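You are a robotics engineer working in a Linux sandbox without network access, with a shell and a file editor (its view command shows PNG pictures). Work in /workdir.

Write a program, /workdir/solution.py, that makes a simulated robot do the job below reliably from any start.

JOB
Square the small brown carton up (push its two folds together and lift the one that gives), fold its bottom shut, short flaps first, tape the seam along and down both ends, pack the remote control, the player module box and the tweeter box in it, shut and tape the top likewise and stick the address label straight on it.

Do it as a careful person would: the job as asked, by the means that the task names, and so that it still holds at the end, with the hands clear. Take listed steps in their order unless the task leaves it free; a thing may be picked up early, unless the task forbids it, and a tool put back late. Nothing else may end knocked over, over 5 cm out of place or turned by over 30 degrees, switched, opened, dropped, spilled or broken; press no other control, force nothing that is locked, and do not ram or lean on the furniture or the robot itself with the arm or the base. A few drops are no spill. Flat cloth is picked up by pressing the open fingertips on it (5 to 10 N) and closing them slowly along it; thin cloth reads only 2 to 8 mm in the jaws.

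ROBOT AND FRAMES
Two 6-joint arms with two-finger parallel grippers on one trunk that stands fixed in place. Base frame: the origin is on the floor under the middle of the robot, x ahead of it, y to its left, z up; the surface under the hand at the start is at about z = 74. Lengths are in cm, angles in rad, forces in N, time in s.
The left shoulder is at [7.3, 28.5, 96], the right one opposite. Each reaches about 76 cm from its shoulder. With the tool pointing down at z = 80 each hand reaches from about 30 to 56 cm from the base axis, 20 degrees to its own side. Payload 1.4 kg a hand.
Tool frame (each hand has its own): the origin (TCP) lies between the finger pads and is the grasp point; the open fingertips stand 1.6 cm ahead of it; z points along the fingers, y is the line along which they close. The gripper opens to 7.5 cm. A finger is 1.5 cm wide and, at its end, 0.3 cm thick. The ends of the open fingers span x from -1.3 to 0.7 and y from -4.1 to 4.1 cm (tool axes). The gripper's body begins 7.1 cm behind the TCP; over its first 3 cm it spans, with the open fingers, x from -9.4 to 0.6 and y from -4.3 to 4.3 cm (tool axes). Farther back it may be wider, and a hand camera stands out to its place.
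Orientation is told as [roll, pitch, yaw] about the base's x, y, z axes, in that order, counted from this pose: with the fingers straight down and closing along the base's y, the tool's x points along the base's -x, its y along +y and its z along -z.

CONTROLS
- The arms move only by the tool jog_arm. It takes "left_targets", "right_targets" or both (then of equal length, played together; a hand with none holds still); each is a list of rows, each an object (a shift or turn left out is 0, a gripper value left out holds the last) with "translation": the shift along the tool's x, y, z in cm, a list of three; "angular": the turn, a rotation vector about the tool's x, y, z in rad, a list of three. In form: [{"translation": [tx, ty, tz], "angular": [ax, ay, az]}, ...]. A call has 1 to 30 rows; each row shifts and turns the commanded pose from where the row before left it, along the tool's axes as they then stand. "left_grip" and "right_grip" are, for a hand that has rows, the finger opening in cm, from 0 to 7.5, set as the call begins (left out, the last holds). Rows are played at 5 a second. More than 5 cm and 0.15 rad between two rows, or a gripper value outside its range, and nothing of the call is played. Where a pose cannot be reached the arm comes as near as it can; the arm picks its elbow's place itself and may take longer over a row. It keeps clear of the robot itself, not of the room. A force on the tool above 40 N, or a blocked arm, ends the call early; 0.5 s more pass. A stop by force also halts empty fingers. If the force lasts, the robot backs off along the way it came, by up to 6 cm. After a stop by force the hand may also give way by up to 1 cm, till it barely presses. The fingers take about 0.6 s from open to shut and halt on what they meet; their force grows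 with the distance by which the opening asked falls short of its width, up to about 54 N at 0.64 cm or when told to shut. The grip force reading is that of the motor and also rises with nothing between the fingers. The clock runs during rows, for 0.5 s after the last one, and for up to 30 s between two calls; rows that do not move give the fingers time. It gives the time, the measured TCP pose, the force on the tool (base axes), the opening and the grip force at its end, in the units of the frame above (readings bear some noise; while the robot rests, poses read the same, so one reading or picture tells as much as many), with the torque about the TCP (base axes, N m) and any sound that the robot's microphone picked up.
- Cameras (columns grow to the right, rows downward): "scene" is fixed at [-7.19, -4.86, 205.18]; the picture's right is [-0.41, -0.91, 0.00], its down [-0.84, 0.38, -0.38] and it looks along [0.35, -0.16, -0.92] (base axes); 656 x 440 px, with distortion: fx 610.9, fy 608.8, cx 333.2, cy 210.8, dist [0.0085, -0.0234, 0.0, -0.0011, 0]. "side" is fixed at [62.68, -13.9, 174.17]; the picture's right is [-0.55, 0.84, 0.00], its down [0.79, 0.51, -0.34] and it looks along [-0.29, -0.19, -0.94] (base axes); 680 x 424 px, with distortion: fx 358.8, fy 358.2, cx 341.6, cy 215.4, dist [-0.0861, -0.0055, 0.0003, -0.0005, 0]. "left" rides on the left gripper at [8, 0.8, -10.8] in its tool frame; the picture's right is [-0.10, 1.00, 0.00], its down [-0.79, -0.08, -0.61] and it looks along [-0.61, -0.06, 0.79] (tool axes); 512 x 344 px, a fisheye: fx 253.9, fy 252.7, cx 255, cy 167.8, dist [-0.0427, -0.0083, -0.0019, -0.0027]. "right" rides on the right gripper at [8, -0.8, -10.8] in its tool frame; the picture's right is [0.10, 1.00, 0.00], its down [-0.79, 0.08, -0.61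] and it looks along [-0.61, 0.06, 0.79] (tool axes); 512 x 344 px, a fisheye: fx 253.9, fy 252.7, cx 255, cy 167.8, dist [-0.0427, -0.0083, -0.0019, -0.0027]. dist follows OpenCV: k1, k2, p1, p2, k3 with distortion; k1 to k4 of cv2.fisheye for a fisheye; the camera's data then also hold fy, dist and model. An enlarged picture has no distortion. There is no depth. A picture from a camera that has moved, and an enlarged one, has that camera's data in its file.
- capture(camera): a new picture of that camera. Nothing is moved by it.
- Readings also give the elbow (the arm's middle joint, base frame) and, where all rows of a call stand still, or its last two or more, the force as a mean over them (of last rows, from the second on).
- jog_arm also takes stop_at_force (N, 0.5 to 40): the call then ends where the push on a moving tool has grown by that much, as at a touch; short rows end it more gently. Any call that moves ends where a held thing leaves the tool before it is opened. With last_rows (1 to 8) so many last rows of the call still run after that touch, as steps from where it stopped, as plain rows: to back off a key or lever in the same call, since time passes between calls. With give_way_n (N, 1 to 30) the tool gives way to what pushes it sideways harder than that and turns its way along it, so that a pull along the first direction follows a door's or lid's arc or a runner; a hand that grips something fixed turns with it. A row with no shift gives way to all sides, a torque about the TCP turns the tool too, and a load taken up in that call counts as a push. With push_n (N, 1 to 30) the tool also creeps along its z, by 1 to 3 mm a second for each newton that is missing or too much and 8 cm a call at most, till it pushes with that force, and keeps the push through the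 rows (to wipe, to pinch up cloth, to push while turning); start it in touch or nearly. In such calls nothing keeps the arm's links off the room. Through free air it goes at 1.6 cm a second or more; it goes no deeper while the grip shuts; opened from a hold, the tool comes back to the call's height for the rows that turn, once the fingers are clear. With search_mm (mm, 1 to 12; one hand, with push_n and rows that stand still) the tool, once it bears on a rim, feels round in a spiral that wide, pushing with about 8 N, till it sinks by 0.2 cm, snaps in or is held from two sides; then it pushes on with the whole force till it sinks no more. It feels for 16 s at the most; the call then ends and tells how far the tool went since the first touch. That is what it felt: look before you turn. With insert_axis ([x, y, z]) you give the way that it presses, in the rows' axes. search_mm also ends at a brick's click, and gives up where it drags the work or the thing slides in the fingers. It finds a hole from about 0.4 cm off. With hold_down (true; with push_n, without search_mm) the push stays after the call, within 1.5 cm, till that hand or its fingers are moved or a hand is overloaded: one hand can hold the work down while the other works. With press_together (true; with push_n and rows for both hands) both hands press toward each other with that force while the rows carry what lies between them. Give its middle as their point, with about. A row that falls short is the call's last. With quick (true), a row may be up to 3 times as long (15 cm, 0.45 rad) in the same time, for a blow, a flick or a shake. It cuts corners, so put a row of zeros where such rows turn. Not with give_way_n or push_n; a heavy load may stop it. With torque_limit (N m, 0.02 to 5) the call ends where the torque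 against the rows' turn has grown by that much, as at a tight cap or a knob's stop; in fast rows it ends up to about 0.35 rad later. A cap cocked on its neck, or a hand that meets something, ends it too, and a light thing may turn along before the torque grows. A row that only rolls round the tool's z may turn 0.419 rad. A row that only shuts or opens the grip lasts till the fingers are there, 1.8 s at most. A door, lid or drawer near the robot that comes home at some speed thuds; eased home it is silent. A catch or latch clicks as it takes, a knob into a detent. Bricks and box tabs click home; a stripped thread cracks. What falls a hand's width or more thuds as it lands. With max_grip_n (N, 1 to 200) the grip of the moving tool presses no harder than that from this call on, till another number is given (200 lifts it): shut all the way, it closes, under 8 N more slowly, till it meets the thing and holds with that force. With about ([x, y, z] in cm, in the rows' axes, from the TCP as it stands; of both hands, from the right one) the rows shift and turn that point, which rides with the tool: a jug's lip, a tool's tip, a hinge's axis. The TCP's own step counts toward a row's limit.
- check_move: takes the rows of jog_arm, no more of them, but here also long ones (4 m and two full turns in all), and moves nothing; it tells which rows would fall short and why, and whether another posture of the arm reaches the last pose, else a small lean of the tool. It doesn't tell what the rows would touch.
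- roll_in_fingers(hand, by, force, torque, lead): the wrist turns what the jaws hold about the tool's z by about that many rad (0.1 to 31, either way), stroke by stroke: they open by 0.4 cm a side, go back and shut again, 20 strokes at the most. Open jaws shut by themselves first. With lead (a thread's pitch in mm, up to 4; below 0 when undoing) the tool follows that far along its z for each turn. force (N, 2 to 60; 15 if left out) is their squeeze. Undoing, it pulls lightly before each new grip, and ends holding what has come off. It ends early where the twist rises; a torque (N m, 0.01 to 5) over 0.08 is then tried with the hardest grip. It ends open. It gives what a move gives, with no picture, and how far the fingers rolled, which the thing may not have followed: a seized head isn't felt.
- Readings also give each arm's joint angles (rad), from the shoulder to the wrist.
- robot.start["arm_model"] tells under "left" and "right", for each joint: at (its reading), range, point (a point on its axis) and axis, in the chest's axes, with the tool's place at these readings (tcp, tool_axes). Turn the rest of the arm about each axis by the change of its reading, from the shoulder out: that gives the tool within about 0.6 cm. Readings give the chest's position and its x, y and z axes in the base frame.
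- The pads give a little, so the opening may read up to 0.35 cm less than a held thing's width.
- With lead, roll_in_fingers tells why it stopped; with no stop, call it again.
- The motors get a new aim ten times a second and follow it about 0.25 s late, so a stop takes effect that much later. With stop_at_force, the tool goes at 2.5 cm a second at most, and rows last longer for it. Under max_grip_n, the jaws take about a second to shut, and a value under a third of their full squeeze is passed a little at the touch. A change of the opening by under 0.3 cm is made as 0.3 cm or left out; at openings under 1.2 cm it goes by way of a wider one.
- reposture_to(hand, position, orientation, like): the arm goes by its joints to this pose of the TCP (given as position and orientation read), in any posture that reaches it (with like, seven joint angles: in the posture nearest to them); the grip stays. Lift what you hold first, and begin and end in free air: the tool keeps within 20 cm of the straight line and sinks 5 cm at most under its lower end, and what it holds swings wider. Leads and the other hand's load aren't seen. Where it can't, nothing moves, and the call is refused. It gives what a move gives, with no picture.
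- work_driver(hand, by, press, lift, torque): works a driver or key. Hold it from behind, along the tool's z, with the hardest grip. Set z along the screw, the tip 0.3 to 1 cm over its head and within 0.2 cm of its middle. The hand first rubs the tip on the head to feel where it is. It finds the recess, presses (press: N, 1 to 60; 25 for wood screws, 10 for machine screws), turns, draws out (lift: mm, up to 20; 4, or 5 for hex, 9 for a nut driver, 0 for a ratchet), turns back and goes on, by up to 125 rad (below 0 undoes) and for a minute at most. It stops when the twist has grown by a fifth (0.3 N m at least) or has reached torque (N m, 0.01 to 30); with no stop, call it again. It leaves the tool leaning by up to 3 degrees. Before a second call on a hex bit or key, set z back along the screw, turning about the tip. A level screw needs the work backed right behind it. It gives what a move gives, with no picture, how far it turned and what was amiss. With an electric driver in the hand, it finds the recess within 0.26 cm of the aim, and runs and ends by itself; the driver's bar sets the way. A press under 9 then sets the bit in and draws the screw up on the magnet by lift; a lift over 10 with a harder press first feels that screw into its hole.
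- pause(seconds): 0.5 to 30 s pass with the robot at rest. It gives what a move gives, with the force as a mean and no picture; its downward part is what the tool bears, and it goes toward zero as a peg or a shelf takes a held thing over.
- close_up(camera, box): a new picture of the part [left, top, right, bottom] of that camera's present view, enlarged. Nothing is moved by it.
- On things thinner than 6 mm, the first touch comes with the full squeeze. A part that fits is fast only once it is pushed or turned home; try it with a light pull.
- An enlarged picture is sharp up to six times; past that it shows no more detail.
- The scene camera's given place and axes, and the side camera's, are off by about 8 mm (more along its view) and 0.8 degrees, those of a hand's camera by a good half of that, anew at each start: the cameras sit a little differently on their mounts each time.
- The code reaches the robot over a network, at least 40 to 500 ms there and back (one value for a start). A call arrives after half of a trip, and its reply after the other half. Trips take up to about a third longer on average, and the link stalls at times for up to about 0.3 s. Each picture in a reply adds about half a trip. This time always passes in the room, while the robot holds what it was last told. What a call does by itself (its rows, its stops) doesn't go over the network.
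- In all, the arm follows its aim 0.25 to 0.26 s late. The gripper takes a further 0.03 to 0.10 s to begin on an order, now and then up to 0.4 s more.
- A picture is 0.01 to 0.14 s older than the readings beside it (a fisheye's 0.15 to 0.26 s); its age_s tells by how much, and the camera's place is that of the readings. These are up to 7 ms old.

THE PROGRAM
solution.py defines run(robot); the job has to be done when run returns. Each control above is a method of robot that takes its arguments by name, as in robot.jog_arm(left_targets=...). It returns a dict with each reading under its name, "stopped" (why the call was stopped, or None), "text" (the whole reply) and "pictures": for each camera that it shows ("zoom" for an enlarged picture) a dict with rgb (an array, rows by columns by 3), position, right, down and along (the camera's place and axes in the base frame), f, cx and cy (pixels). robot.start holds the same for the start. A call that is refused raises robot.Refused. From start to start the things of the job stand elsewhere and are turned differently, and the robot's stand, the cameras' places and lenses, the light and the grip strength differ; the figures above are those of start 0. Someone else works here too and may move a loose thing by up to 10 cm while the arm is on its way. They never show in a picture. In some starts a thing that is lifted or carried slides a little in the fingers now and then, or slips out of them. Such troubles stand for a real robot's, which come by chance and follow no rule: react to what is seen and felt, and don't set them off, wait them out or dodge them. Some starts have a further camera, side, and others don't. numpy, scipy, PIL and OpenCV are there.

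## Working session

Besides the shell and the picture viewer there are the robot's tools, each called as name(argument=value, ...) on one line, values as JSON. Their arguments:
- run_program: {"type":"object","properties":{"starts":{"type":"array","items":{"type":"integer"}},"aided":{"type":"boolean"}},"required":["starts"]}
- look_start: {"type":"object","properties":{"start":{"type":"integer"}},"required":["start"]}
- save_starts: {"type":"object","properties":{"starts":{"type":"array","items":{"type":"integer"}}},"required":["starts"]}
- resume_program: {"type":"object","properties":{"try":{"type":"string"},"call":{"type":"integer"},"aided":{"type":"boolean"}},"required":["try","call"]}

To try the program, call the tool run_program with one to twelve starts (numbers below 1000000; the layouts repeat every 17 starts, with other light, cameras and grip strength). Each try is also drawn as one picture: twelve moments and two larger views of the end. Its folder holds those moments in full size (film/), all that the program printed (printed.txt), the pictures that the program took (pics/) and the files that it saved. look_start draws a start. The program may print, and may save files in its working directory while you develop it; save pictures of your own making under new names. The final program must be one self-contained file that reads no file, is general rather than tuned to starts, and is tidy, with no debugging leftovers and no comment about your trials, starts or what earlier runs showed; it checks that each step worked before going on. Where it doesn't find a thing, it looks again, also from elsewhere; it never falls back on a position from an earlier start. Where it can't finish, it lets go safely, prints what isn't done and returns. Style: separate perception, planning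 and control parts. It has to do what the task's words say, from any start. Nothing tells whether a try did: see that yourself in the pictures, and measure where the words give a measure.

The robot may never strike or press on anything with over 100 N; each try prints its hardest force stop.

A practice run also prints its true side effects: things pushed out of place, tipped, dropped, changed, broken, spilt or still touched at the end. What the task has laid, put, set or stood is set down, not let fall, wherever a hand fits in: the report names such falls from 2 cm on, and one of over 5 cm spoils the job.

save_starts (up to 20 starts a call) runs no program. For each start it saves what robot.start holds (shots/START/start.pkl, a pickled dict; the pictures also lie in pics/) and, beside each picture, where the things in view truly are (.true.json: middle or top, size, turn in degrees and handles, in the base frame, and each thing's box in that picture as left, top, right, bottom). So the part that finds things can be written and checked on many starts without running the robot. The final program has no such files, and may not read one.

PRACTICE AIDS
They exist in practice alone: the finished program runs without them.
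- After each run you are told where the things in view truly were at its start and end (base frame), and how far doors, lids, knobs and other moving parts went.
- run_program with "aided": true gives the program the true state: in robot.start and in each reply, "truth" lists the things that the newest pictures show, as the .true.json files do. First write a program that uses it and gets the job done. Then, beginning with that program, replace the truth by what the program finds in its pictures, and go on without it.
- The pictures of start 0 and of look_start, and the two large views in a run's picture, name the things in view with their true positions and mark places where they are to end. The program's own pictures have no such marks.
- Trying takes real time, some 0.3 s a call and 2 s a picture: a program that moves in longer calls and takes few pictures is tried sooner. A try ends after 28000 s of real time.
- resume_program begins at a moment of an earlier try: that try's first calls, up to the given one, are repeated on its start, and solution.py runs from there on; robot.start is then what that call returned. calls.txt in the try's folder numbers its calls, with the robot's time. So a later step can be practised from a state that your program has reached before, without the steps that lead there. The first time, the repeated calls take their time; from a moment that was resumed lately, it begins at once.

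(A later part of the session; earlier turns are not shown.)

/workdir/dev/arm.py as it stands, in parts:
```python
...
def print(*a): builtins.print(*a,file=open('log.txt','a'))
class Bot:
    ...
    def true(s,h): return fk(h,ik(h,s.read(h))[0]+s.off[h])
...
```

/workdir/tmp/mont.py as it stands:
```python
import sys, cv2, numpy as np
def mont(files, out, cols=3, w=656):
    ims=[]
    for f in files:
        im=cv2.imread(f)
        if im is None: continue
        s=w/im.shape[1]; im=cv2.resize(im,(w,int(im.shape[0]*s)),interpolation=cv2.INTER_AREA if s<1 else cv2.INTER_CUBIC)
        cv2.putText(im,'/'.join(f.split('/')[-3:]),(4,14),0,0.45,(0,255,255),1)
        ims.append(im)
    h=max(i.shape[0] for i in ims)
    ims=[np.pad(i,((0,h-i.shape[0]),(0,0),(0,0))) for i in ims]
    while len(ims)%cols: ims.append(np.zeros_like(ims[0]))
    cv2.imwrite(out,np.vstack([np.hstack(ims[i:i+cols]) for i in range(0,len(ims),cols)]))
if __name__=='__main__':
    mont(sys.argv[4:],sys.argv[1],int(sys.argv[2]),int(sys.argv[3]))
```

```bash
cd /workdir; ls; ls dev tmp; cat dev/geo.py
```

```text
dev
pics
runs
shots
solution.py
start0
tmp
dev:
arm.py
dcal.py
dry.py
geo.py
last.sh
pics.sh
zooms.sh

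tmp:
M.pkl
a.png
b.png
cal1.py
cal2.py
cg.py
col.py
defl.py
dry
kid.py
lay.py
lay2.py
layouts.pkl
maps.py
mont.py
obs.pkl
rect.py
turn.py
import numpy as np, cv2
from scipy.spatial.transform import Rotation as Rot
X,Y,Z=np.eye(3)
R0=np.diag([-1.,1.,-1.])
def vec(*a): return np.array(a,float)
def unit(v):
    v=np.asarray(v,float); return v/np.linalg.norm(v)
def rot(v): return cv2.Rodrigues(np.asarray(v,float))[0]
def rotvec(R): return Rot.from_matrix(R).as_rotvec()
def pose(p,R=np.eye(3)):
    T=np.eye(4); T[:3,:3]=R; T[:3,3]=p; return T
def inv(T): return pose(-T[:3,:3].T@T[:3,3],T[:3,:3].T)
def app(T,P): return np.asarray(P,float)@T[:3,:3].T+T[:3,3]
def rpy2R(o): return Rot.from_euler('xyz',o).as_matrix()@R0
def R2rpy(R): return Rot.from_matrix(R@R0).as_euler('xyz')
def tool(z,x):
    z=unit(z); x=np.asarray(x,float); x=unit(x-z*(x@z)); return np.column_stack([x,np.cross(z,x),z])
def hdir(a): return vec(np.cos(a),np.sin(a),0)
def interp(A,B,s): return pose(A[:3,3]*(1-s)+B[:3,3]*s, A[:3,:3]@rot(s*rotvec(A[:3,:3].T@B[:3,:3])))
BASE={'left':vec(6,30,96),'right':vec(6,-30,96)}
SIGN={'left':-1,'right':1}
LO=vec(-2.583,-1.536,0.035,-1.536,0.035,-2.059); HI=vec(3.019,2.059,3.054,1.536,3.107,2.059)
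# canonical joints: yaw (ccw), shoulder, elbow, wrist pitch, wrist yaw (0 straight), roll
def chain(h,q):
    """frames of links"""
    F=[]
    T=pose(BASE[h],rot(Z*q[0])); F.append(T)
    T=T@pose([2,0,0],rot(Y*q[1])); F.append(T)
    T=T@pose([0,0,26.4],rot(Y*q[2])); F.append(T)
    T=T@pose([-6,0,24.5],rot(Y*q[3])); F.append(T)
    T=T@pose([0,0,7.4],rot(X*q[4])); F.append(T)
    T=T@pose([0,0,3.55],rot(Z*q[5])); F.append(T)
    F.append(T@pose([4.4,0,13.08]))
    return F
def fk(h,q): return chain(h,q)[-1]
def canon(h,j):
    s=SIGN[h]
    return vec(s*j[0],j[1],j[3],j[4],s*(j[5]-np.pi/2),s*j[6])
def uncanon(h,q):
    s=SIGN[h]
    return [s*q[0],q[1],0,q[2],q[3],s*q[4]+np.pi/2,s*q[5]]
class Cam:
    def __init__(s,p):
        s.rgb=p.get('rgb'); s.T=pose(np.array(p['position'],float),np.column_stack([p['right'],p['down'],p['along']]))
        u,_,vt=np.linalg.svd(s.T[:3,:3]); s.T[:3,:3]=u@vt
        s.fx=p['f']; s.fy=p.get('fy',p['f']); s.cx=p['cx']; s.cy=p['cy']
        s.fish=p.get('model')=='fisheye'; s.dist=np.array(p.get('dist',np.zeros(5)),float)
    def project(s,P,T=None):
        T=s.T if T is None else T
        Q=(np.asarray(P,float)-T[:3,3])@T[:3,:3]; k=s.dist
        x,y,z=Q[...,0],Q[...,1],Q[...,2]
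        if s.fish:
            r=np.hypot(x,y)+1e-12; t=np.arctan2(r,z); t2=t*t
            d=t*(1+t2*(k[0]+t2*(k[1]+t2*(k[2]+t2*k[3]))))/r
            a,b=x*d,y*d
        else:
            z=np.maximum(z,1e-3); x=x/z;y=y/z; r2=np.minimum(x*x+y*y,2.5); d=1+r2*(k[0]+r2*(k[1]+r2*k[4]))
            a=x*d+2*k[2]*x*y+k[3]*(r2+2*x*x); b=y*d+k[2]*(r2+2*y*y)+2*k[3]*x*y
        return np.stack([s.fx*a+s.cx,s.fy*b+s.cy],-1)
    def rays(s,uv,T=None):
        T=s.T if T is None else T
        uv=np.asarray(uv,float); a=(uv[...,0]-s.cx)/s.fx; b=(uv[...,1]-s.cy)/s.fy; k=s.dist
        if s.fish:
            d=np.hypot(a,b)+1e-12; t=d.copy()
            for _ in range(8):
                t2=t*t; t=d/(1+t2*(k[0]+t2*(k[1]+t2*(k[2]+t2*k[3]))))
            v=np.stack([a/d*np.sin(t),b/d*np.sin(t),np.cos(t)],-1)
        else:
            x,y=a,b
            for _ in range(8):
                r2=x*x+y*y; d=1+r2*(k[0]+r2*(k[1]+r2*k[4]))
                x,y=(a-2*k[2]*x*y-k[3]*(r2+2*x*x))/d,(b-k[2]*(r2+2*y*y)-2*k[3]*x*y)/d
            v=np.stack([x,y,np.ones_like(x)],-1); v/=np.linalg.norm(v,axis=-1,keepdims=True)
        return v@T[:3,:3].T
    def on_plane(s,uv,z,T=None):
        T=s.T if T is None else T
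        d=s.rays(uv,T); return T[:3,3]+d*((z-T[2,3])/d[...,2:3])
def wrap(a): return (a+np.pi)%(2*np.pi)-np.pi
FORE=np.hypot(6,24.5); FA=np.arctan2(6,24.5)
def ik(h,T):
    """joint angles (front, elbow up, wrist unflipped) and margin to limits (negative: unreachable)"""
    R=T[:3,:3]; W=T[:3,3]-R@vec(4.4,0,16.63)-BASE[h]
    q0=np.arctan2(W[1],W[0]); c,s=np.cos(q0),np.sin(q0)
    M=np.array([[c,s,0],[-s,c,0],[0,0,1]])@R
    z=M[:,2]; q4=-np.arcsin(np.clip(z[1],-1,1)); pitch=np.arctan2(z[0],z[2])%(2*np.pi)
    if pitch>1.75*np.pi: pitch-=2*np.pi
    q5=np.arctan2(M[1,0],M[1,1])
    r=np.hypot(W[0],W[1])-2-7.4*np.sin(pitch); d=W[2]-7.4*np.cos(pitch)
    D=np.hypot(r,d); ce=(D*D-26.4**2-FORE**2)/(2*26.4*FORE)
    e=np.arccos(np.clip(ce,-1,1))
    q1=np.arctan2(r,d)-np.arctan2(FORE*np.sin(e),26.4+FORE*np.cos(e)); q2=e+FA
    q=vec(q0,q1,q2,pitch-q1-q2,q4,q5)
    lim=np.array([[-2.583,-1.536,0.035,-1.536,-1.536,-2.059],[2.583,2.059,3.054,1.536,1.536,2.059]])
    m=min((q-lim[0]).min(),(lim[1]-q).min(),(26.4+FORE-D)/10)
    return q,m
def jac(h,q,p=None):
    """6x6 jacobian (m, rad) at point p (default TCP)"""
    F=chain(h,q); p=F[6][:3,3] if p is None else p
    ax=[F[0][:3,2],F[1][:3,1],F[2][:3,1],F[3][:3,1],F[4][:3,0],F[5][:3,2]]
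    return np.array([np.r_[np.cross(a,p-f[:3,3])/100,a] for a,f in zip(ax,F)]).T
```

```bash
cd /workdir; cat dev/arm.py; cat solution.py; cat dev/dcal.py; cat tmp/turn.py
```

```text
import numpy as np, pickle, os
from geo import *
np.set_printoptions(precision=2,suppress=True,linewidth=200)
H=('left','right'); K=vec(80,80,80,10,10,10)
import builtins
def print(*a): builtins.print(*a,file=open('log.txt','a'))
class Bot:
    def __init__(s,robot,state=None):
        s.robot=robot; s.n=0; s.r=dict(robot.start); s.truth={}; s.log=[]
        s.cmd={}; s.off={h:np.zeros(6) for h in H}; s.bias={h:np.eye(4) for h in H}; s.aim={}; s.w={h:np.zeros(6) for h in H}
        if state: s.__dict__.update(state)
        else:
            for h in H: s.cmd[h]=s.read(h); s.aim[h]=s.read(h)
        s._take(robot.start)
    def state(s): return {k:v for k,v in s.__dict__.items() if k not in('robot','log')}
    def mark(s,name=''):
        pickle.dump(s.state(),open(f'state_{s.n}.pkl','wb')); print('MARK',name,'call',s.n,'t',s.r['clock'])
    def _take(s,r):
        if 'left_position' in r: s.r={k:v for k,v in r.items() if k!='pictures'}
        s.fresh={t['name'].replace('small brown carton','C').strip():t for t in r.get('truth',[])}; s.truth.update(s.fresh)
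    def call(s,name,**k):
        s.n+=1
        r=getattr(s.robot,name)(**k); s._take(r); return r
    def read(s,h): return pose(s.r[h+'_position'],rpy2R(s.r[h+'_orientation']))
    def true(s,h): return fk(h,ik(h,s.read(h))[0]+s.off[h])
    def tocmd(s,h,T,w=None):
        q,m=ik(h,T)
        if m<-.02:
            if getattr(s,'warned',-1)!=s.n: print(s.n,'UNREACHABLE',h,T[:3,3],q,round(m,2)); s.warned=s.n
            return inv(s.bias[h])@s.read(h)@inv(s.true(h))@T
        return inv(s.bias[h])@fk(h,q-s.off[h]+s.flex(h,q,w))
    def flex(s,h,q,w):
        if w is None: return 0
        d=jac(h,q).T@w/K
        if np.abs((q+d)[3:5]).max()>1.53 and getattr(s,'warned',-1)!=s.n: print(s.n,'FLEX LIMIT',h,q+d); s.warned=s.n
        return d
    def learn(s,h,g=.5):
        D=inv(s.bias[h]@s.cmd[h])@s.read(h); s.bias[h]=s.bias[h]@s.cmd[h]@interp(np.eye(4),D,g)@inv(s.cmd[h])
    def angles(s):
        nm=lambda k:''.join('K' if w=='back' else w[0].upper() if i==0 else w[0] for i,w in enumerate(k.split()[1:3]))
        return ' '.join(f"{nm(k)}={t['now']:.0f}" for k,t in sorted(s.truth.items()) if 'now' in t and k in s.fresh and abs(t['now'])>.6 and 'back wall' not in k)
    def q(s,h): return canon(h,s.r[h+'_joint angles'])
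    def force(s,h): return np.array(s.r[h+'_ft_force'])
    def err(s,h):
        A=s.true(h); B=s.aim[h]; return A[:3,3]-B[:3,3], np.degrees(rotvec(A[:3,:3]@B[:3,:3].T))
    def show(s,tag,hs=H):
        print(s.n,tag,'|'.join(f" {h[0]} p{s.true(h)[:3,3].round(1)} e{s.err(h)[0].round(1)} a{np.linalg.norm(s.err(h)[1]):.1f} F{s.force(h).round()} g{s.r[h+'_grip_width']:.1f}" for h in hs), s.r.get('sound',''),s.angles())
    def play(s,paths,grip={},**k):
        """paths: hand -> list of poses, one a row"""
        n=max(len(p) for p in paths.values()); r=None
        for i in range(0,n,30):
            a=dict(k); way={}
            for h,p in paths.items():
                p=list(p)+[p[-1]]*(n-len(p)); rows=[]
                way[h]=[s.cmd[h]]
                for T in p[i:i+30]:
                    if isinstance(T,tuple): T,s.w[h]=T
                    s.aim[h]=T; T=s.tocmd(h,T,s.w[h]); way[h].append(T)
                    D=inv(s.cmd[h])@T; s.cmd[h]=T
                    rows.append({'translation':D[:3,3].tolist(),'angular':rotvec(D[:3,:3]).tolist()})
                a[h+'_targets']=rows
                if h in grip: a[h+'_grip']=grip[h]
            r=s.call('jog_arm',**a)
            if not r['stopped']: pickle.dump({h:(s.bias[h]@s.cmd[h],s.read(h),r[h+'_ft_force'],r[h+'_torque']) for h in H},open('hist.pkl','ab'))
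            if r['stopped']:
                for h in paths:
                    now=inv(s.bias[h])@s.read(h); C=[interp(A,B,x) for A,B in zip(way[h],way[h][1:]) for x in np.linspace(0,1,11)]
                    s.cmd[h]=min(C,key=lambda T:np.linalg.norm(T[:3,3]-now[:3,3])+10*np.linalg.norm(T[:3,:3]-now[:3,:3]))
                    q=ik(h,s.bias[h]@s.cmd[h])[0]+s.off[h]; s.aim[h]=fk(h,q-s.flex(h,ik(h,s.true(h))[0],s.w[h]))
                print('STOP',r['stopped'][:90])
                break
        return r
    def move(s,goals,step=4.,turn=.12,grip={},hold=0,**k):
        """goals: hand -> pose or list of waypoints (same count)"""
        goals={h:(g if isinstance(g,list) else [g]) for h,g in goals.items()}
        cur={h:(s.aim[h],s.w[h]) for h in goals}; paths={h:[] for h in goals}
        for i in range(max(len(g) for g in goals.values())):
            nx={h:g[min(i,len(g)-1)] for h,g in goals.items()}
            nx={h:g if isinstance(g,tuple) else (g,cur[h][1]) for h,g in nx.items()}
            n=1
            for h in goals:
                A,B=s.tocmd(h,*cur[h]),s.tocmd(h,*nx[h])
                n=max(n,int(np.ceil(max(np.linalg.norm(A[:3,3]-B[:3,3])/step,np.linalg.norm(rotvec(A[:3,:3].T@B[:3,:3]))/turn)-1e-6)))
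            for h in goals: paths[h]+=[(interp(cur[h][0],nx[h][0],x),cur[h][1]*(1-x)+nx[h][1]*x) for x in np.arange(1,n+1)/n]
            cur=nx
        for h in goals: paths[h]+=[cur[h]]*hold
        return s.play(paths,grip,**k)
    def grip(s,h,w,**k): return s.play({h:[s.aim[h]]*2},{h:w},**k)
    def repose(s,h,T):
        q,m=ik(h,T)
        r=s.call('reposture_to',hand=h,position=T[:3,3].tolist(),orientation=R2rpy(T[:3,:3]).tolist(),like=[float(x) for x in uncanon(h,q)]); s.cmd[h]=inv(s.bias[h])@T; s.aim[h]=s.true(h); return r
    def snap(s,c):
        r=s.call('capture',camera=c); return Cam(r['pictures'][c])
    def zoom(s,c,P,rad):
        cam=Cam(s.robot.start['pictures'][c]) if not hasattr(s,'cams') else s.cams[c]
        uv=cam.project(P); w=rad*cam.fx/np.linalg.norm(P-cam.T[:3,3]); Hh,W=cam.rgb.shape[:2]
        b=[max(0,uv[0]-w*1.3),max(0,uv[1]-w),min(W,uv[0]+w*1.3),min(Hh,uv[1]+w)]
        r=s.call('close_up',camera=c,box=[int(x) for x in b]); return Cam(r['pictures']['zoom'])
def down(p,yaw=0,tilt=0,roll=0):
    """tool pointing down, body toward yaw; tilt>0 points the fingers outward along yaw"""
    return pose(p,rot(Z*yaw)@rot(-Y*tilt)@rot(X*roll)@R0)
def begin(robot,frm=None):
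    if frm:
        b=Bot(robot,pickle.load(open(f'/workdir/runs/{frm[0]}/state_{frm[1]}.pkl','rb')))
    else:
        b=Bot(robot); b.cams={c:Cam(p) for c,p in robot.start['pictures'].items() if c in('scene','side')}
    return b
TIP=vec(-.3,0,1.6)
def push(T,F,at=TIP):
    """pose with the force F (base axes) exerted at the tool point at"""
    F=np.asarray(F,float); return (T,np.r_[F,np.cross(T[:3,:3]@at/100,F)])
ROLLER=vec(14.15,-5.05,0)
def gun_frame(t): return pose([*t['centre'][:2],76.9],rot(Z*np.radians(t['yaw'])))
def gun_grip(x,tau,dz=-.6): return down([x,-1.65,dz],0,tau)
def gun_pose(p,s,gam):
    """roller centre p, travel direction s, gun x at gam (deg) from -s toward up"""
    g=np.radians(gam); x=-np.cos(g)*s+np.sin(g)*Z; z=np.cross(-s,Z); R=np.column_stack([x,np.cross(z,x),z]); return pose(p-R@ROLLER,R)
def look(h,c,p,up=Z):
    """tool pose that puts the hand camera at c looking at p"""
    s=1 if h=='left' else -1
    M=pose([8,.8*s,-10.8],np.column_stack([[-.1*s,1,0],[-.79,-.08*s,-.61],[-.61,-.06*s,.79]])); u,_,vt=np.linalg.svd(M[:3,:3]); M[:3,:3]=u@vt
    a=unit(np.asarray(p)-c); r=unit(np.cross(a,up)); return pose(c,np.column_stack([r,np.cross(a,r),a]))@inv(M)
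def closeup(b,h,P,rad):
    """enlarged picture of hand camera h around P"""
    c=b.snap(h); uv=c.project(P); w=rad*c.fx/np.linalg.norm(P-c.T[:3,3])
    box=[max(0,uv[0]-w*1.3),max(0,uv[1]-w),min(512,uv[0]+w*1.3),min(344,uv[1]+w)]
    if box[2]-box[0]>20 and box[3]-box[1]>20: return Cam(b.call('close_up',camera=h,box=[int(x) for x in box])['pictures']['zoom'])
def gun_gripR(x,tau,dz=-.6): return down([x,-1.65,dz],np.pi,-tau)
def best_look(h,c,p):
    a=unit(np.asarray(p)-c); C=[look(h,c,p,rot(a*t)@Z) for t in np.linspace(-np.pi,np.pi,36)]
    return max(C,key=lambda T:ik(h,T)[1])
def up(z): return pose([0,0,z])
def joint_path(b,h,T,n=12):
    q0=ik(h,b.aim[h])[0]; q1=ik(h,T)[0]; return [fk(h,q0+(q1-q0)*x) for x in np.arange(1,n+1)/n]
COM=vec(1.5,-.3,0); GW=4.3
def gun_load(G,Tg,F=np.zeros(3)):
    """tool pose and wrench for gun pose G with force F exerted at the roller"""
    T=G@Tg; w=GW*Z; p=T[:3,3]
    return (T,np.r_[w+F,np.cross(app(G,COM)-p,w)/100+np.cross(app(G,ROLLER)-p,F)/100])
def lying_frame(b):
    t=b.truth['C right wall']; ax=np.array(t['axis']); v=-unit([ax[0],ax[1],0]); u=np.cross(v,Z)
    return pose(vec(*t['pivot'][:2],74)-10*u,np.column_stack([u,v,Z]))
def place(F,p,R,at=TIP):
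    """tool pose with tool point at on p, both p and R given in frame F"""
    return F@pose(np.asarray(p,float)-R@at,R)
def ori(yaw,tilt=0,lean=0): return down([0,0,0],np.radians(yaw),tilt,lean)[:3,:3]
def felt(b,h,at=TIP):
    """force exerted, from the joints' deflection"""
    R=b.read(h); qc,qr=ik(h,b.bias[h]@b.cmd[h])[0],ik(h,R)[0]; J=jac(h,qr,app(R,at))[:3]; W=np.diag([1,1,1,3,3,3.])
    return np.linalg.lstsq(W@J.T,W@((qc-qr)*K),rcond=None)[0]
def tube_frame(b):
    """centre of the tube; x to the right wall, y to the top flaps, z to the back wall"""
    T=b.truth; c=lambda k:np.array(T['C '+k]['centre']); pv=lambda k:np.array(T['C '+k]['pivot'])
    u=unit(c('right wall')-c('left wall')); w=-unit(T['C right wall']['axis']); n=unit(np.cross(u,w))
    return pose((c('right wall')+c('left wall'))/2,np.column_stack([np.cross(w,n),w,n]))
import sys; sys.path.insert(0,'/workdir/dev'); sys.dont_write_bytecode=True
from arm import *
FROM=('022_start12',63)
RT=vec(-.3,-2.25,1.6)
def run(robot):
    b=begin(robot,FROM)
    b.snap('side'); F=lying_frame(b); u,v=F[:3,0],F[:3,1]
    def wall(th,f,out=0,du=0,dz=0):
        t=np.radians(th); l=np.arcsin(2.2*np.sin(max(t,np.pi/2))/4.5)
        return push(place(F,[10+11.8*np.cos(t)+.5*np.sin(t)+out+du,0,.3+11.8*np.sin(t)-.3*np.cos(t)+dz],ori(90,.1,l),RT),f[0]*u+f[1]*Z,TIP)
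    def show(t): print(b.n,t,b.angles(),'tip',app(inv(F),app(b.true('right'),RT)).round(1),'pivot',app(inv(F),b.truth['C right wall']['pivot']).round(1),[(felt(b,h)@F[:3,:3]).round(1) for h in H])
    b.move({'right':[wall(35,(0,0),4,0,6),wall(35,(0,0),3,0,.5)],'left':push(place(F,[-10.4,0,.4],ori(90,0,-.6)),2*u-Z)},grip={'right':4.5}); show('ready')
    b.move({'right':[wall(a,(-2,0),0,0,.7) for a in (45,60,75,90,98)]},step=1.5); show(98)
    b.move({'right':wall(100,(-2,-6))},step=1.5); show(100); b.snap('side')
    b.move({'left':[push(place(F,[-13,0,2],ori(90,0,-.6)),0*u),push(place(F,[-20,-4,10],ori(90,0,-.5)),0*u),push(place(F,[-26,-10,20],ori(90,.4,-.3)),0*u)]}); show('left away')
    b.move({'right':[wall(a,(-1,-5)) for a in (110,120,132)]},step=1.5); show(132); b.snap('side'); b.mark()
    for a in (145,160,172,178):
        du=11.8*(np.cos(np.radians(132))-np.cos(np.radians(a)))
        b.move({'right':wall(a,(0,-5),0,du)},step=1); show(a)
    b.snap('side'); b.mark(); F=lying_frame(b)
    b.move({'right':[wall(a,(0,0)) for a in range(165,85,-15)]+[wall(90,(0,0),5,0,3)]},step=1.5); show('free')
    b.snap('side'); b.mark()
# development calibration against the true carton pose
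from geo import *
from scipy.optimize import least_squares
from scipy.ndimage import map_coordinates as mc
def feats(rgb):
    l=np.log(cv2.GaussianBlur(rgb.astype(np.float32),(0,0),.8)+4); R,G,B=l[...,0],l[...,1],l[...,2]
    return (G-B)-.3*(R-B), R-B, l.mean(-1)
def outline(F):
    segs=[((-10.1,-4.6),(-10.1,4.6),.0,.75,(-1,0)),((24.1,-4.6),(24.1,4.6),.45,1.3,(1,0))]
    for s in(1,-1):
        segs+=[((-9,s*11.9),(3,s*11.9),0,.4,(0,s)),((5,s*11.9),(23,s*11.9),.9,1.3,(0,s)),((-9.85,s*5.5),(-9.85,s*11),0,.75,(-1,0)),((23.85,s*5.5),(23.85,s*11),.45,1.3,(1,0))]
    P=[];Q=[];N=[]
    for a,b,z0,z1,n in segs:
        for t in np.linspace(0,1,int(np.hypot(a[0]-b[0],a[1]-b[1])*1.5)):
            p=np.array(a)*(1-t)+np.array(b)*t; P.append([*p,z0]);Q.append([*p,z1]);N.append([*n,0])
    return app(F,P),app(F,Q),np.array(N)@F[:3,:3].T
def match(c,ft,F,T,rng):
    y,sat,lum=ft; P0,P1,N=outline(F)
    facing=((T[:3,3]-P0)*N).sum(1)>0; P=np.where(facing[:,None],P0,P1)
    uv=c.project(P,T); t=c.project(P+np.cross(N,Z)*.1,T)-uv; n=np.stack([t[:,1],-t[:,0]],1); n/=np.linalg.norm(n,axis=1,keepdims=True)
    n*=np.sign((n*(c.project(P+N*.1,T)-uv)).sum(1))[:,None]
    s=np.arange(-rng-4,rng+4.1,.5); S=uv[:,None]+n[:,None]*s[None,:,None]
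    g=lambda im:mc(im,[S[...,1],S[...,0]],order=1,cval=-1)
    v=g(y); ok=(g(sat)>.25)
    k=np.r_[np.ones(7),0,-np.ones(7)]/7
    d=np.array([np.correlate(a,k,'same') for a in v]); okk=np.array([np.convolve(a,np.ones(15),'same')>14.5 for a in ok])
    d[~okk]=0; i=d.argmax(1); good=d.max(1)>.025
    return P[good],S[np.arange(len(S)),i][good],n[good]
def calibrate(h,data,F):
    mount=inv(data[0]['read'])@data[0]['cam'].T
    for d in data: d['q']=ik(h,d['read'])[0]; d['ft']=feats(d['cam'].rgb)
    model=lambda x,d: fk(h,d['q']+x[:6])@pose(x[6:9],rot(x[9:12]))@mount
    pri=np.r_[.005,.005,.005,.04,.04,.06,[.4]*3,[.008]*3]; x=np.zeros(12)
    for rng in (30,20,10,5,3):
        obs=[match(d['cam'],d['ft'],F,model(x,d),rng) for d in data]
        f=lambda x:np.r_[np.concatenate([((d['cam'].project(P,model(x,d))-E)*n).sum(1) for d,(P,E,n) in zip(data,obs)])*.3,x/pri]
        r=least_squares(f,x,loss='cauchy',f_scale=max(.7,rng/12)); x=r.x
    print(h,'cal',np.degrees(x[:6]),x[6:9],np.degrees(x[9:]),'res',np.median(np.abs(r.fun[:-12])/.3).round(2),len(r.fun))
    return x[:6],pose(x[6:9],rot(x[9:12]))@mount
def flat_frame(truth):
    ins=truth['C inside']; return pose([*ins['top'][:2],74],rot(Z*np.radians(ins['yaw'])))@pose([0,4.2,0])
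import sys; sys.path.insert(0,'/workdir/dev')
from arm import *
import arm,builtins; print=builtins.print
def turn_frames(p0,p1,yaw,n=7,h0=7.2,h1=11.9):
    out=[]
    for t in np.linspace(0,1,n):
        a=t*np.pi/2; z=h1*np.sin(a)+h0*np.cos(a)+1.5
        out.append(pose([*(np.array(p0)*(1-t)+np.array(p1)*t),74+z],rot(Z*yaw)@rot(-X*a)))
    return out
def driver(h,C,al,be,gap=0):
    s=1 if h=='left' else -1; d=vec(0,np.cos(be),-np.sin(be))
    z=s*X*np.cos(al)+d*np.sin(al); x=-s*X*np.sin(al)+d*np.cos(al)
    at=vec(-1.2 if al>0 else .6,0,1.6)
    return place(C,[-s*(10.2+gap),0,0],tool(z,x),at),at
if __name__=='__main__':
  for p,yaw in(((40,1),-106),((36,-20),-112),((36,-20),-90),((36,-20),-135)):
    Cs=turn_frames(p,p,np.radians(yaw))
    for h in H:
        res=[]
        for be in range(-180,180,15):
            ms=[]
            for C in Cs:
                best=(-9,0)
                for al in range(-50,46,10):
                    T,_=driver(h,C,np.radians(al),np.radians(be)); q,m=ik(h,T); Fr=chain(h,q)
                    clear=min(app(T,[8,0,-10.8])[2]-2.5,Fr[4][2,3]-5,Fr[3][2,3]-5,app(T,[-4.4,0,-8])[2]-6)-74
                    m=min(m,(clear-2)/10)
                    best=max(best,(m,al))
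                ms.append(best)
            res.append((round(min(ms)[0],2),be,[a for _,a in ms]))
        print(p,yaw,h,sorted(res)[-1:-3:-1])
```

```bash
cd /workdir; ls runs | tail -5; ls runs/023_start12; ls runs/023_start12/pics | tail; cat dev/last.sh dev/pics.sh dev/zooms.sh; cat shots/12/*scene*.true.json | head -c 3500
```

```text
019_start12
020_start12
021_start12
022_start12
023_start12
calls.txt
film
film.png
hist.pkl
log.txt
pics
printed.txt
solution.py
state_71.pkl
state_76.pkl
state_78.pkl
089_side.json
089_side.png
094_side.json
094_side.png
098_side.json
098_side.png
104_side.json
104_side.png
107_side.json
107_side.png
#!/bin/bash
r=$(ls -d /workdir/runs/* | sort -V | tail -1); echo $r; cat $r/log.txt | sed 's/\.\]/]/g; s/\. / /g; s/  */ /g; s/\[ /[/g; s/ \]/]/g' | cut -c1-${1:-220}
#!/bin/bash
# montage of the last run's pictures: cols width [first] [count]
r=$(ls -d /workdir/runs/* | sort -V | tail -1); python3 /workdir/tmp/mont.py /workdir/tmp/a.png $1 $2 $(ls $r/pics/*.png | grep -v /000_ | tail -n +${3:-1} | head -${4:-12})
#!/bin/bash
r=$(ls -d /workdir/runs/* | sort -V | tail -1); python3 /workdir/tmp/mont.py /workdir/tmp/a.png ${1:-3} ${2:-500} $(ls $r/pics/*zoom.png)cat: 'shots/12/*scene*.true.json': No such file or directory
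```

View /workdir/start0/pics/000_scene.png

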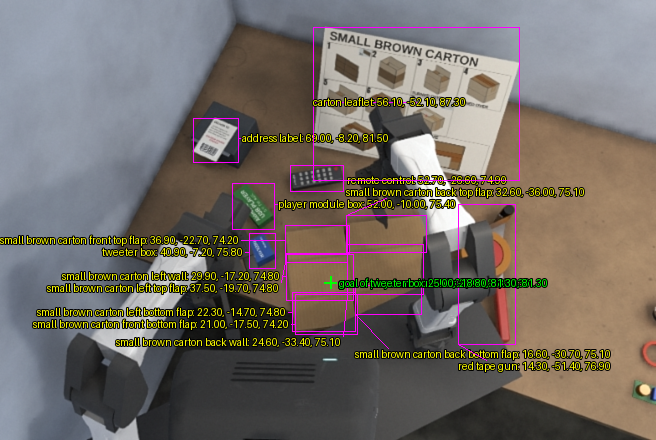

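```bash
cd /workdir; ls shots/12 shots/12/*; python3 -c "
import json,glob
f=glob.glob('shots/12/**/*scene*.true.json',recursive=True)[0]
d=json.load(open(f))
d=d if isinstance(d,list) else d.get('things',d)
for t in d: print({k:v for k,v in t.items() if k!='box'})
"
```

```text
shots/12/start.pkl

shots/12:
pics
start.pkl

shots/12/pics:
000_left.json
000_left.png
000_left.true.json
000_right.json
000_right.png
000_right.true.json
000_scene.json
000_scene.png
000_scene.true.json
000_side.json
000_side.png
000_side.true.json
{'name': 'remote control', 'centre': [46.0, 34.4, 74.9], 'size': [4.2, 12.5, 1.9], 'yaw': -169.0, 'tilt': 0, 'foot_top_z': [74.0, 75.9]}
{'name': 'small brown carton inside', 'top': [45.6, 2.7, 81.3], 'size': [18.8, 12.8], 'yaw': -110.0}
{'name': 'player module box', 'centre': [35.8, 23.0, 75.4], 'size': [10.5, 4.2, 2.8], 'yaw': 163.0, 'tilt': 0, 'foot_top_z': [74.0, 76.8]}
{'name': 'tweeter box', 'centre': [35.4, 35.7, 75.8], 'size': [5.6, 5.2, 3.6], 'yaw': 145.0, 'tilt': 0, 'foot_top_z': [74.0, 77.6]}
{'name': 'address label', 'centre': [55.7, 22.3, 81.5], 'size': [6.2, 10.0, 0.0], 'yaw': -79.0, 'tilt': 0, 'foot_top_z': [81.4, 81.6]}
{'name': 'small brown carton back bottom flap', 'centre': [37.0, -9.1, 75.1], 'handles': [[33.4, -11.2, 75.1]], 'moves': 'turns', 'axis': [-0.34, -0.94, 0.0], 'pivot': [40.4, -10.3, 75.1], 'now': 0.0, 'shut_open': [90.0, 0.0]}
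{'name': 'small brown carton right bottom flap', 'centre': [36.4, -12.1, 74.4], 'handles': [[34.6, -9.1, 74.3]], 'moves': 'turns', 'axis': [0.33, 0.94, -0.03], 'pivot': [39.7, -13.3, 74.4], 'now': -0.0, 'shut_open': [90.0, 0.0]}
{'name': 'small brown carton front bottom flap', 'centre': [41.7, 4.1, 74.2], 'handles': [[40.2, 8.0, 74.2]], 'moves': 'turns', 'axis': [0.34, 0.94, 0.0], 'pivot': [45.1, 2.9, 74.2], 'now': 0.0, 'shut_open': [90.0, 0.0]}
{'name': 'small brown carton left bottom flap', 'centre': [43.1, 6.8, 74.8], 'handles': [[39.8, 5.6, 74.9]], 'moves': 'turns', 'axis': [-0.33, -0.94, 0.03], 'pivot': [46.5, 5.6, 74.8], 'now': 0.0, 'shut_open': [90.0, 0.0]}
{'name': 'small brown carton back wall', 'centre': [44.9, -11.9, 75.1], 'moves': 'turns', 'axis': [-0.94, 0.34, 0.0], 'pivot': [41.6, -21.3, 74.9], 'now': 178.0, 'shut_open': [90.0, 0.0]}
{'name': 'small brown carton left wall', 'centre': [50.6, 4.1, 74.8], 'moves': 'turns', 'axis': [-0.94, 0.34, 0.0], 'pivot': [48.3, -2.5, 74.9], 'now': 2.0, 'shut_open': [90.0, 0.0]}
{'name': 'label feeder', 'centre': [58.9, 22.9, 77.7], 'size': [12.0, 11.8, 7.5], 'yaw': -79.0, 'tilt': 0, 'foot_top_z': [74.0, 81.5]}
{'name': 'small brown carton back top flap', 'centre': [52.8, -14.7, 75.1], 'handles': [[55.4, -15.6, 75.1]], 'moves': 'turns', 'axis': [0.34, 0.94, 0.0], 'pivot': [49.5, -13.5, 75.1], 'now': 0.0, 'shut_open': [90.0, 0.0]}
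{'name': 'small brown carton front top flap', 'centre': [57.5, -1.5, 74.2], 'handles': [[60.1, -2.5, 74.2]], 'moves': 'turns', 'axis': [-0.34, -0.94, 0.0], 'pivot': [54.2, -0.3, 74.2], 'now': 0.0, 'shut_open': [90.0, 0.0]}
{'name': 'small brown carton left top flap', 'centre': [58.2, 1.4, 74.8], 'handles': [[60.7, 0.5, 74.8]], 'moves': 'turns', 'axis': [0.33, 0.94, -0.03], 'pivot': [54.8, 2.6, 74.8], 'now': 0.0, 'shut_open': [90.0, 0.0]}
{'name': 'red tape gun', 'centre': [39.8, -39.8, 76.9], 'size': [30.7, 12.5, 5.8], 'yaw': 7.0, 'tilt': 0, 'foot_top_z': [74.0, 79.8], 'handles': [[30.7, -42.6, 76.9]]}
```

View /workdir/runs/023_start12/pics/107_side.png

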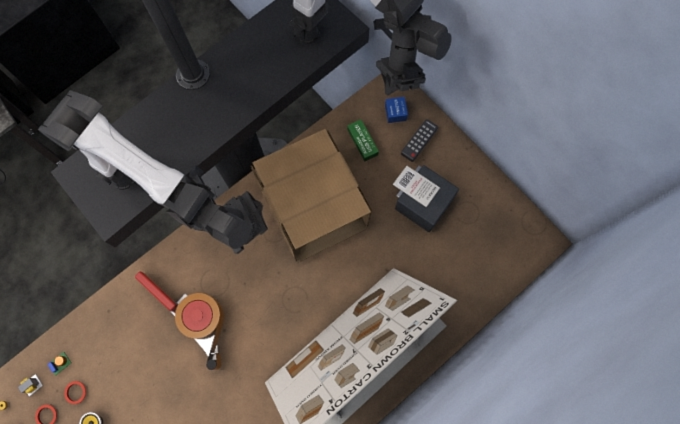

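```bash
cd /workdir; cat tmp/lay2.py; python3 tmp/lay2.py; ls -la tmp/a.png
```

```text
import sys,pickle; sys.path.insert(0,'/workdir/dev')
from geo import *
M=pickle.load(open('/workdir/tmp/M.pkl','rb')); S=3.2
def px(p): p=np.asarray(p,float); return np.stack([(55-p[...,1])*S,(95-p[...,0])*S],-1).astype(np.int32)
ims=[]
for n in range(17):
    im=np.full((int(105*S),int(140*S),3),255,np.uint8)
    for x in range(0,91,10):
        for y in range(-80,51,10): cv2.circle(im,tuple(px([x,y])),2 if y==0 or x==40 else 1,(150,150,150),-1)
    cv2.rectangle(im,tuple(px([16,40])),tuple(px([-5,-40])),(200,200,200),1)
    for y in(30,-30): cv2.circle(im,tuple(px([6,y])),int(50*S),(255,220,220),1); cv2.circle(im,tuple(px([6,y])),3,(0,0,0),-1)
    def box(c,s,yaw,col):
        R=rot(Z*np.radians(yaw))[:2,:2]; P=np.array([[1,1],[1,-1],[-1,-1],[-1,1]])*np.array(s[:2])/2@R.T+c[:2]; cv2.polylines(im,[px(P)],True,col,2)
    for k,t in M[n].items():
        if k.endswith('inside'):
            R=rot(Z*np.radians(t['yaw'])); box(np.array(t['top'])+R@[7,4.2,0],[34,23.8],t['yaw'],(30,90,160))
        elif 'size' in t and 'centre' in t and 'carton' not in k.replace('carton leaflet',''):
            col={'remote control':(0,0,0),'player module box':(0,160,0),'tweeter box':(255,0,0),'red tape gun':(0,0,255),'address label':(200,0,200)}.get(k,(120,120,120)); box(np.array(t['centre']),t['size'],t['yaw'],col)
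    cv2.putText(im,str(n),(5,22),0,.8,(0,0,0),2); cv2.rectangle(im,(0,0),(im.shape[1]-1,im.shape[0]-1),(0,0,0),1); ims.append(im)
ims+=[ims[0]*0+255]*3
cv2.imwrite('/workdir/tmp/a.png',np.vstack([np.hstack(ims[i:i+4]) for i in range(0,20,4)]))
-rw-r--r-- 1 agent agent 237407 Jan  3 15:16 tmp/a.png
```

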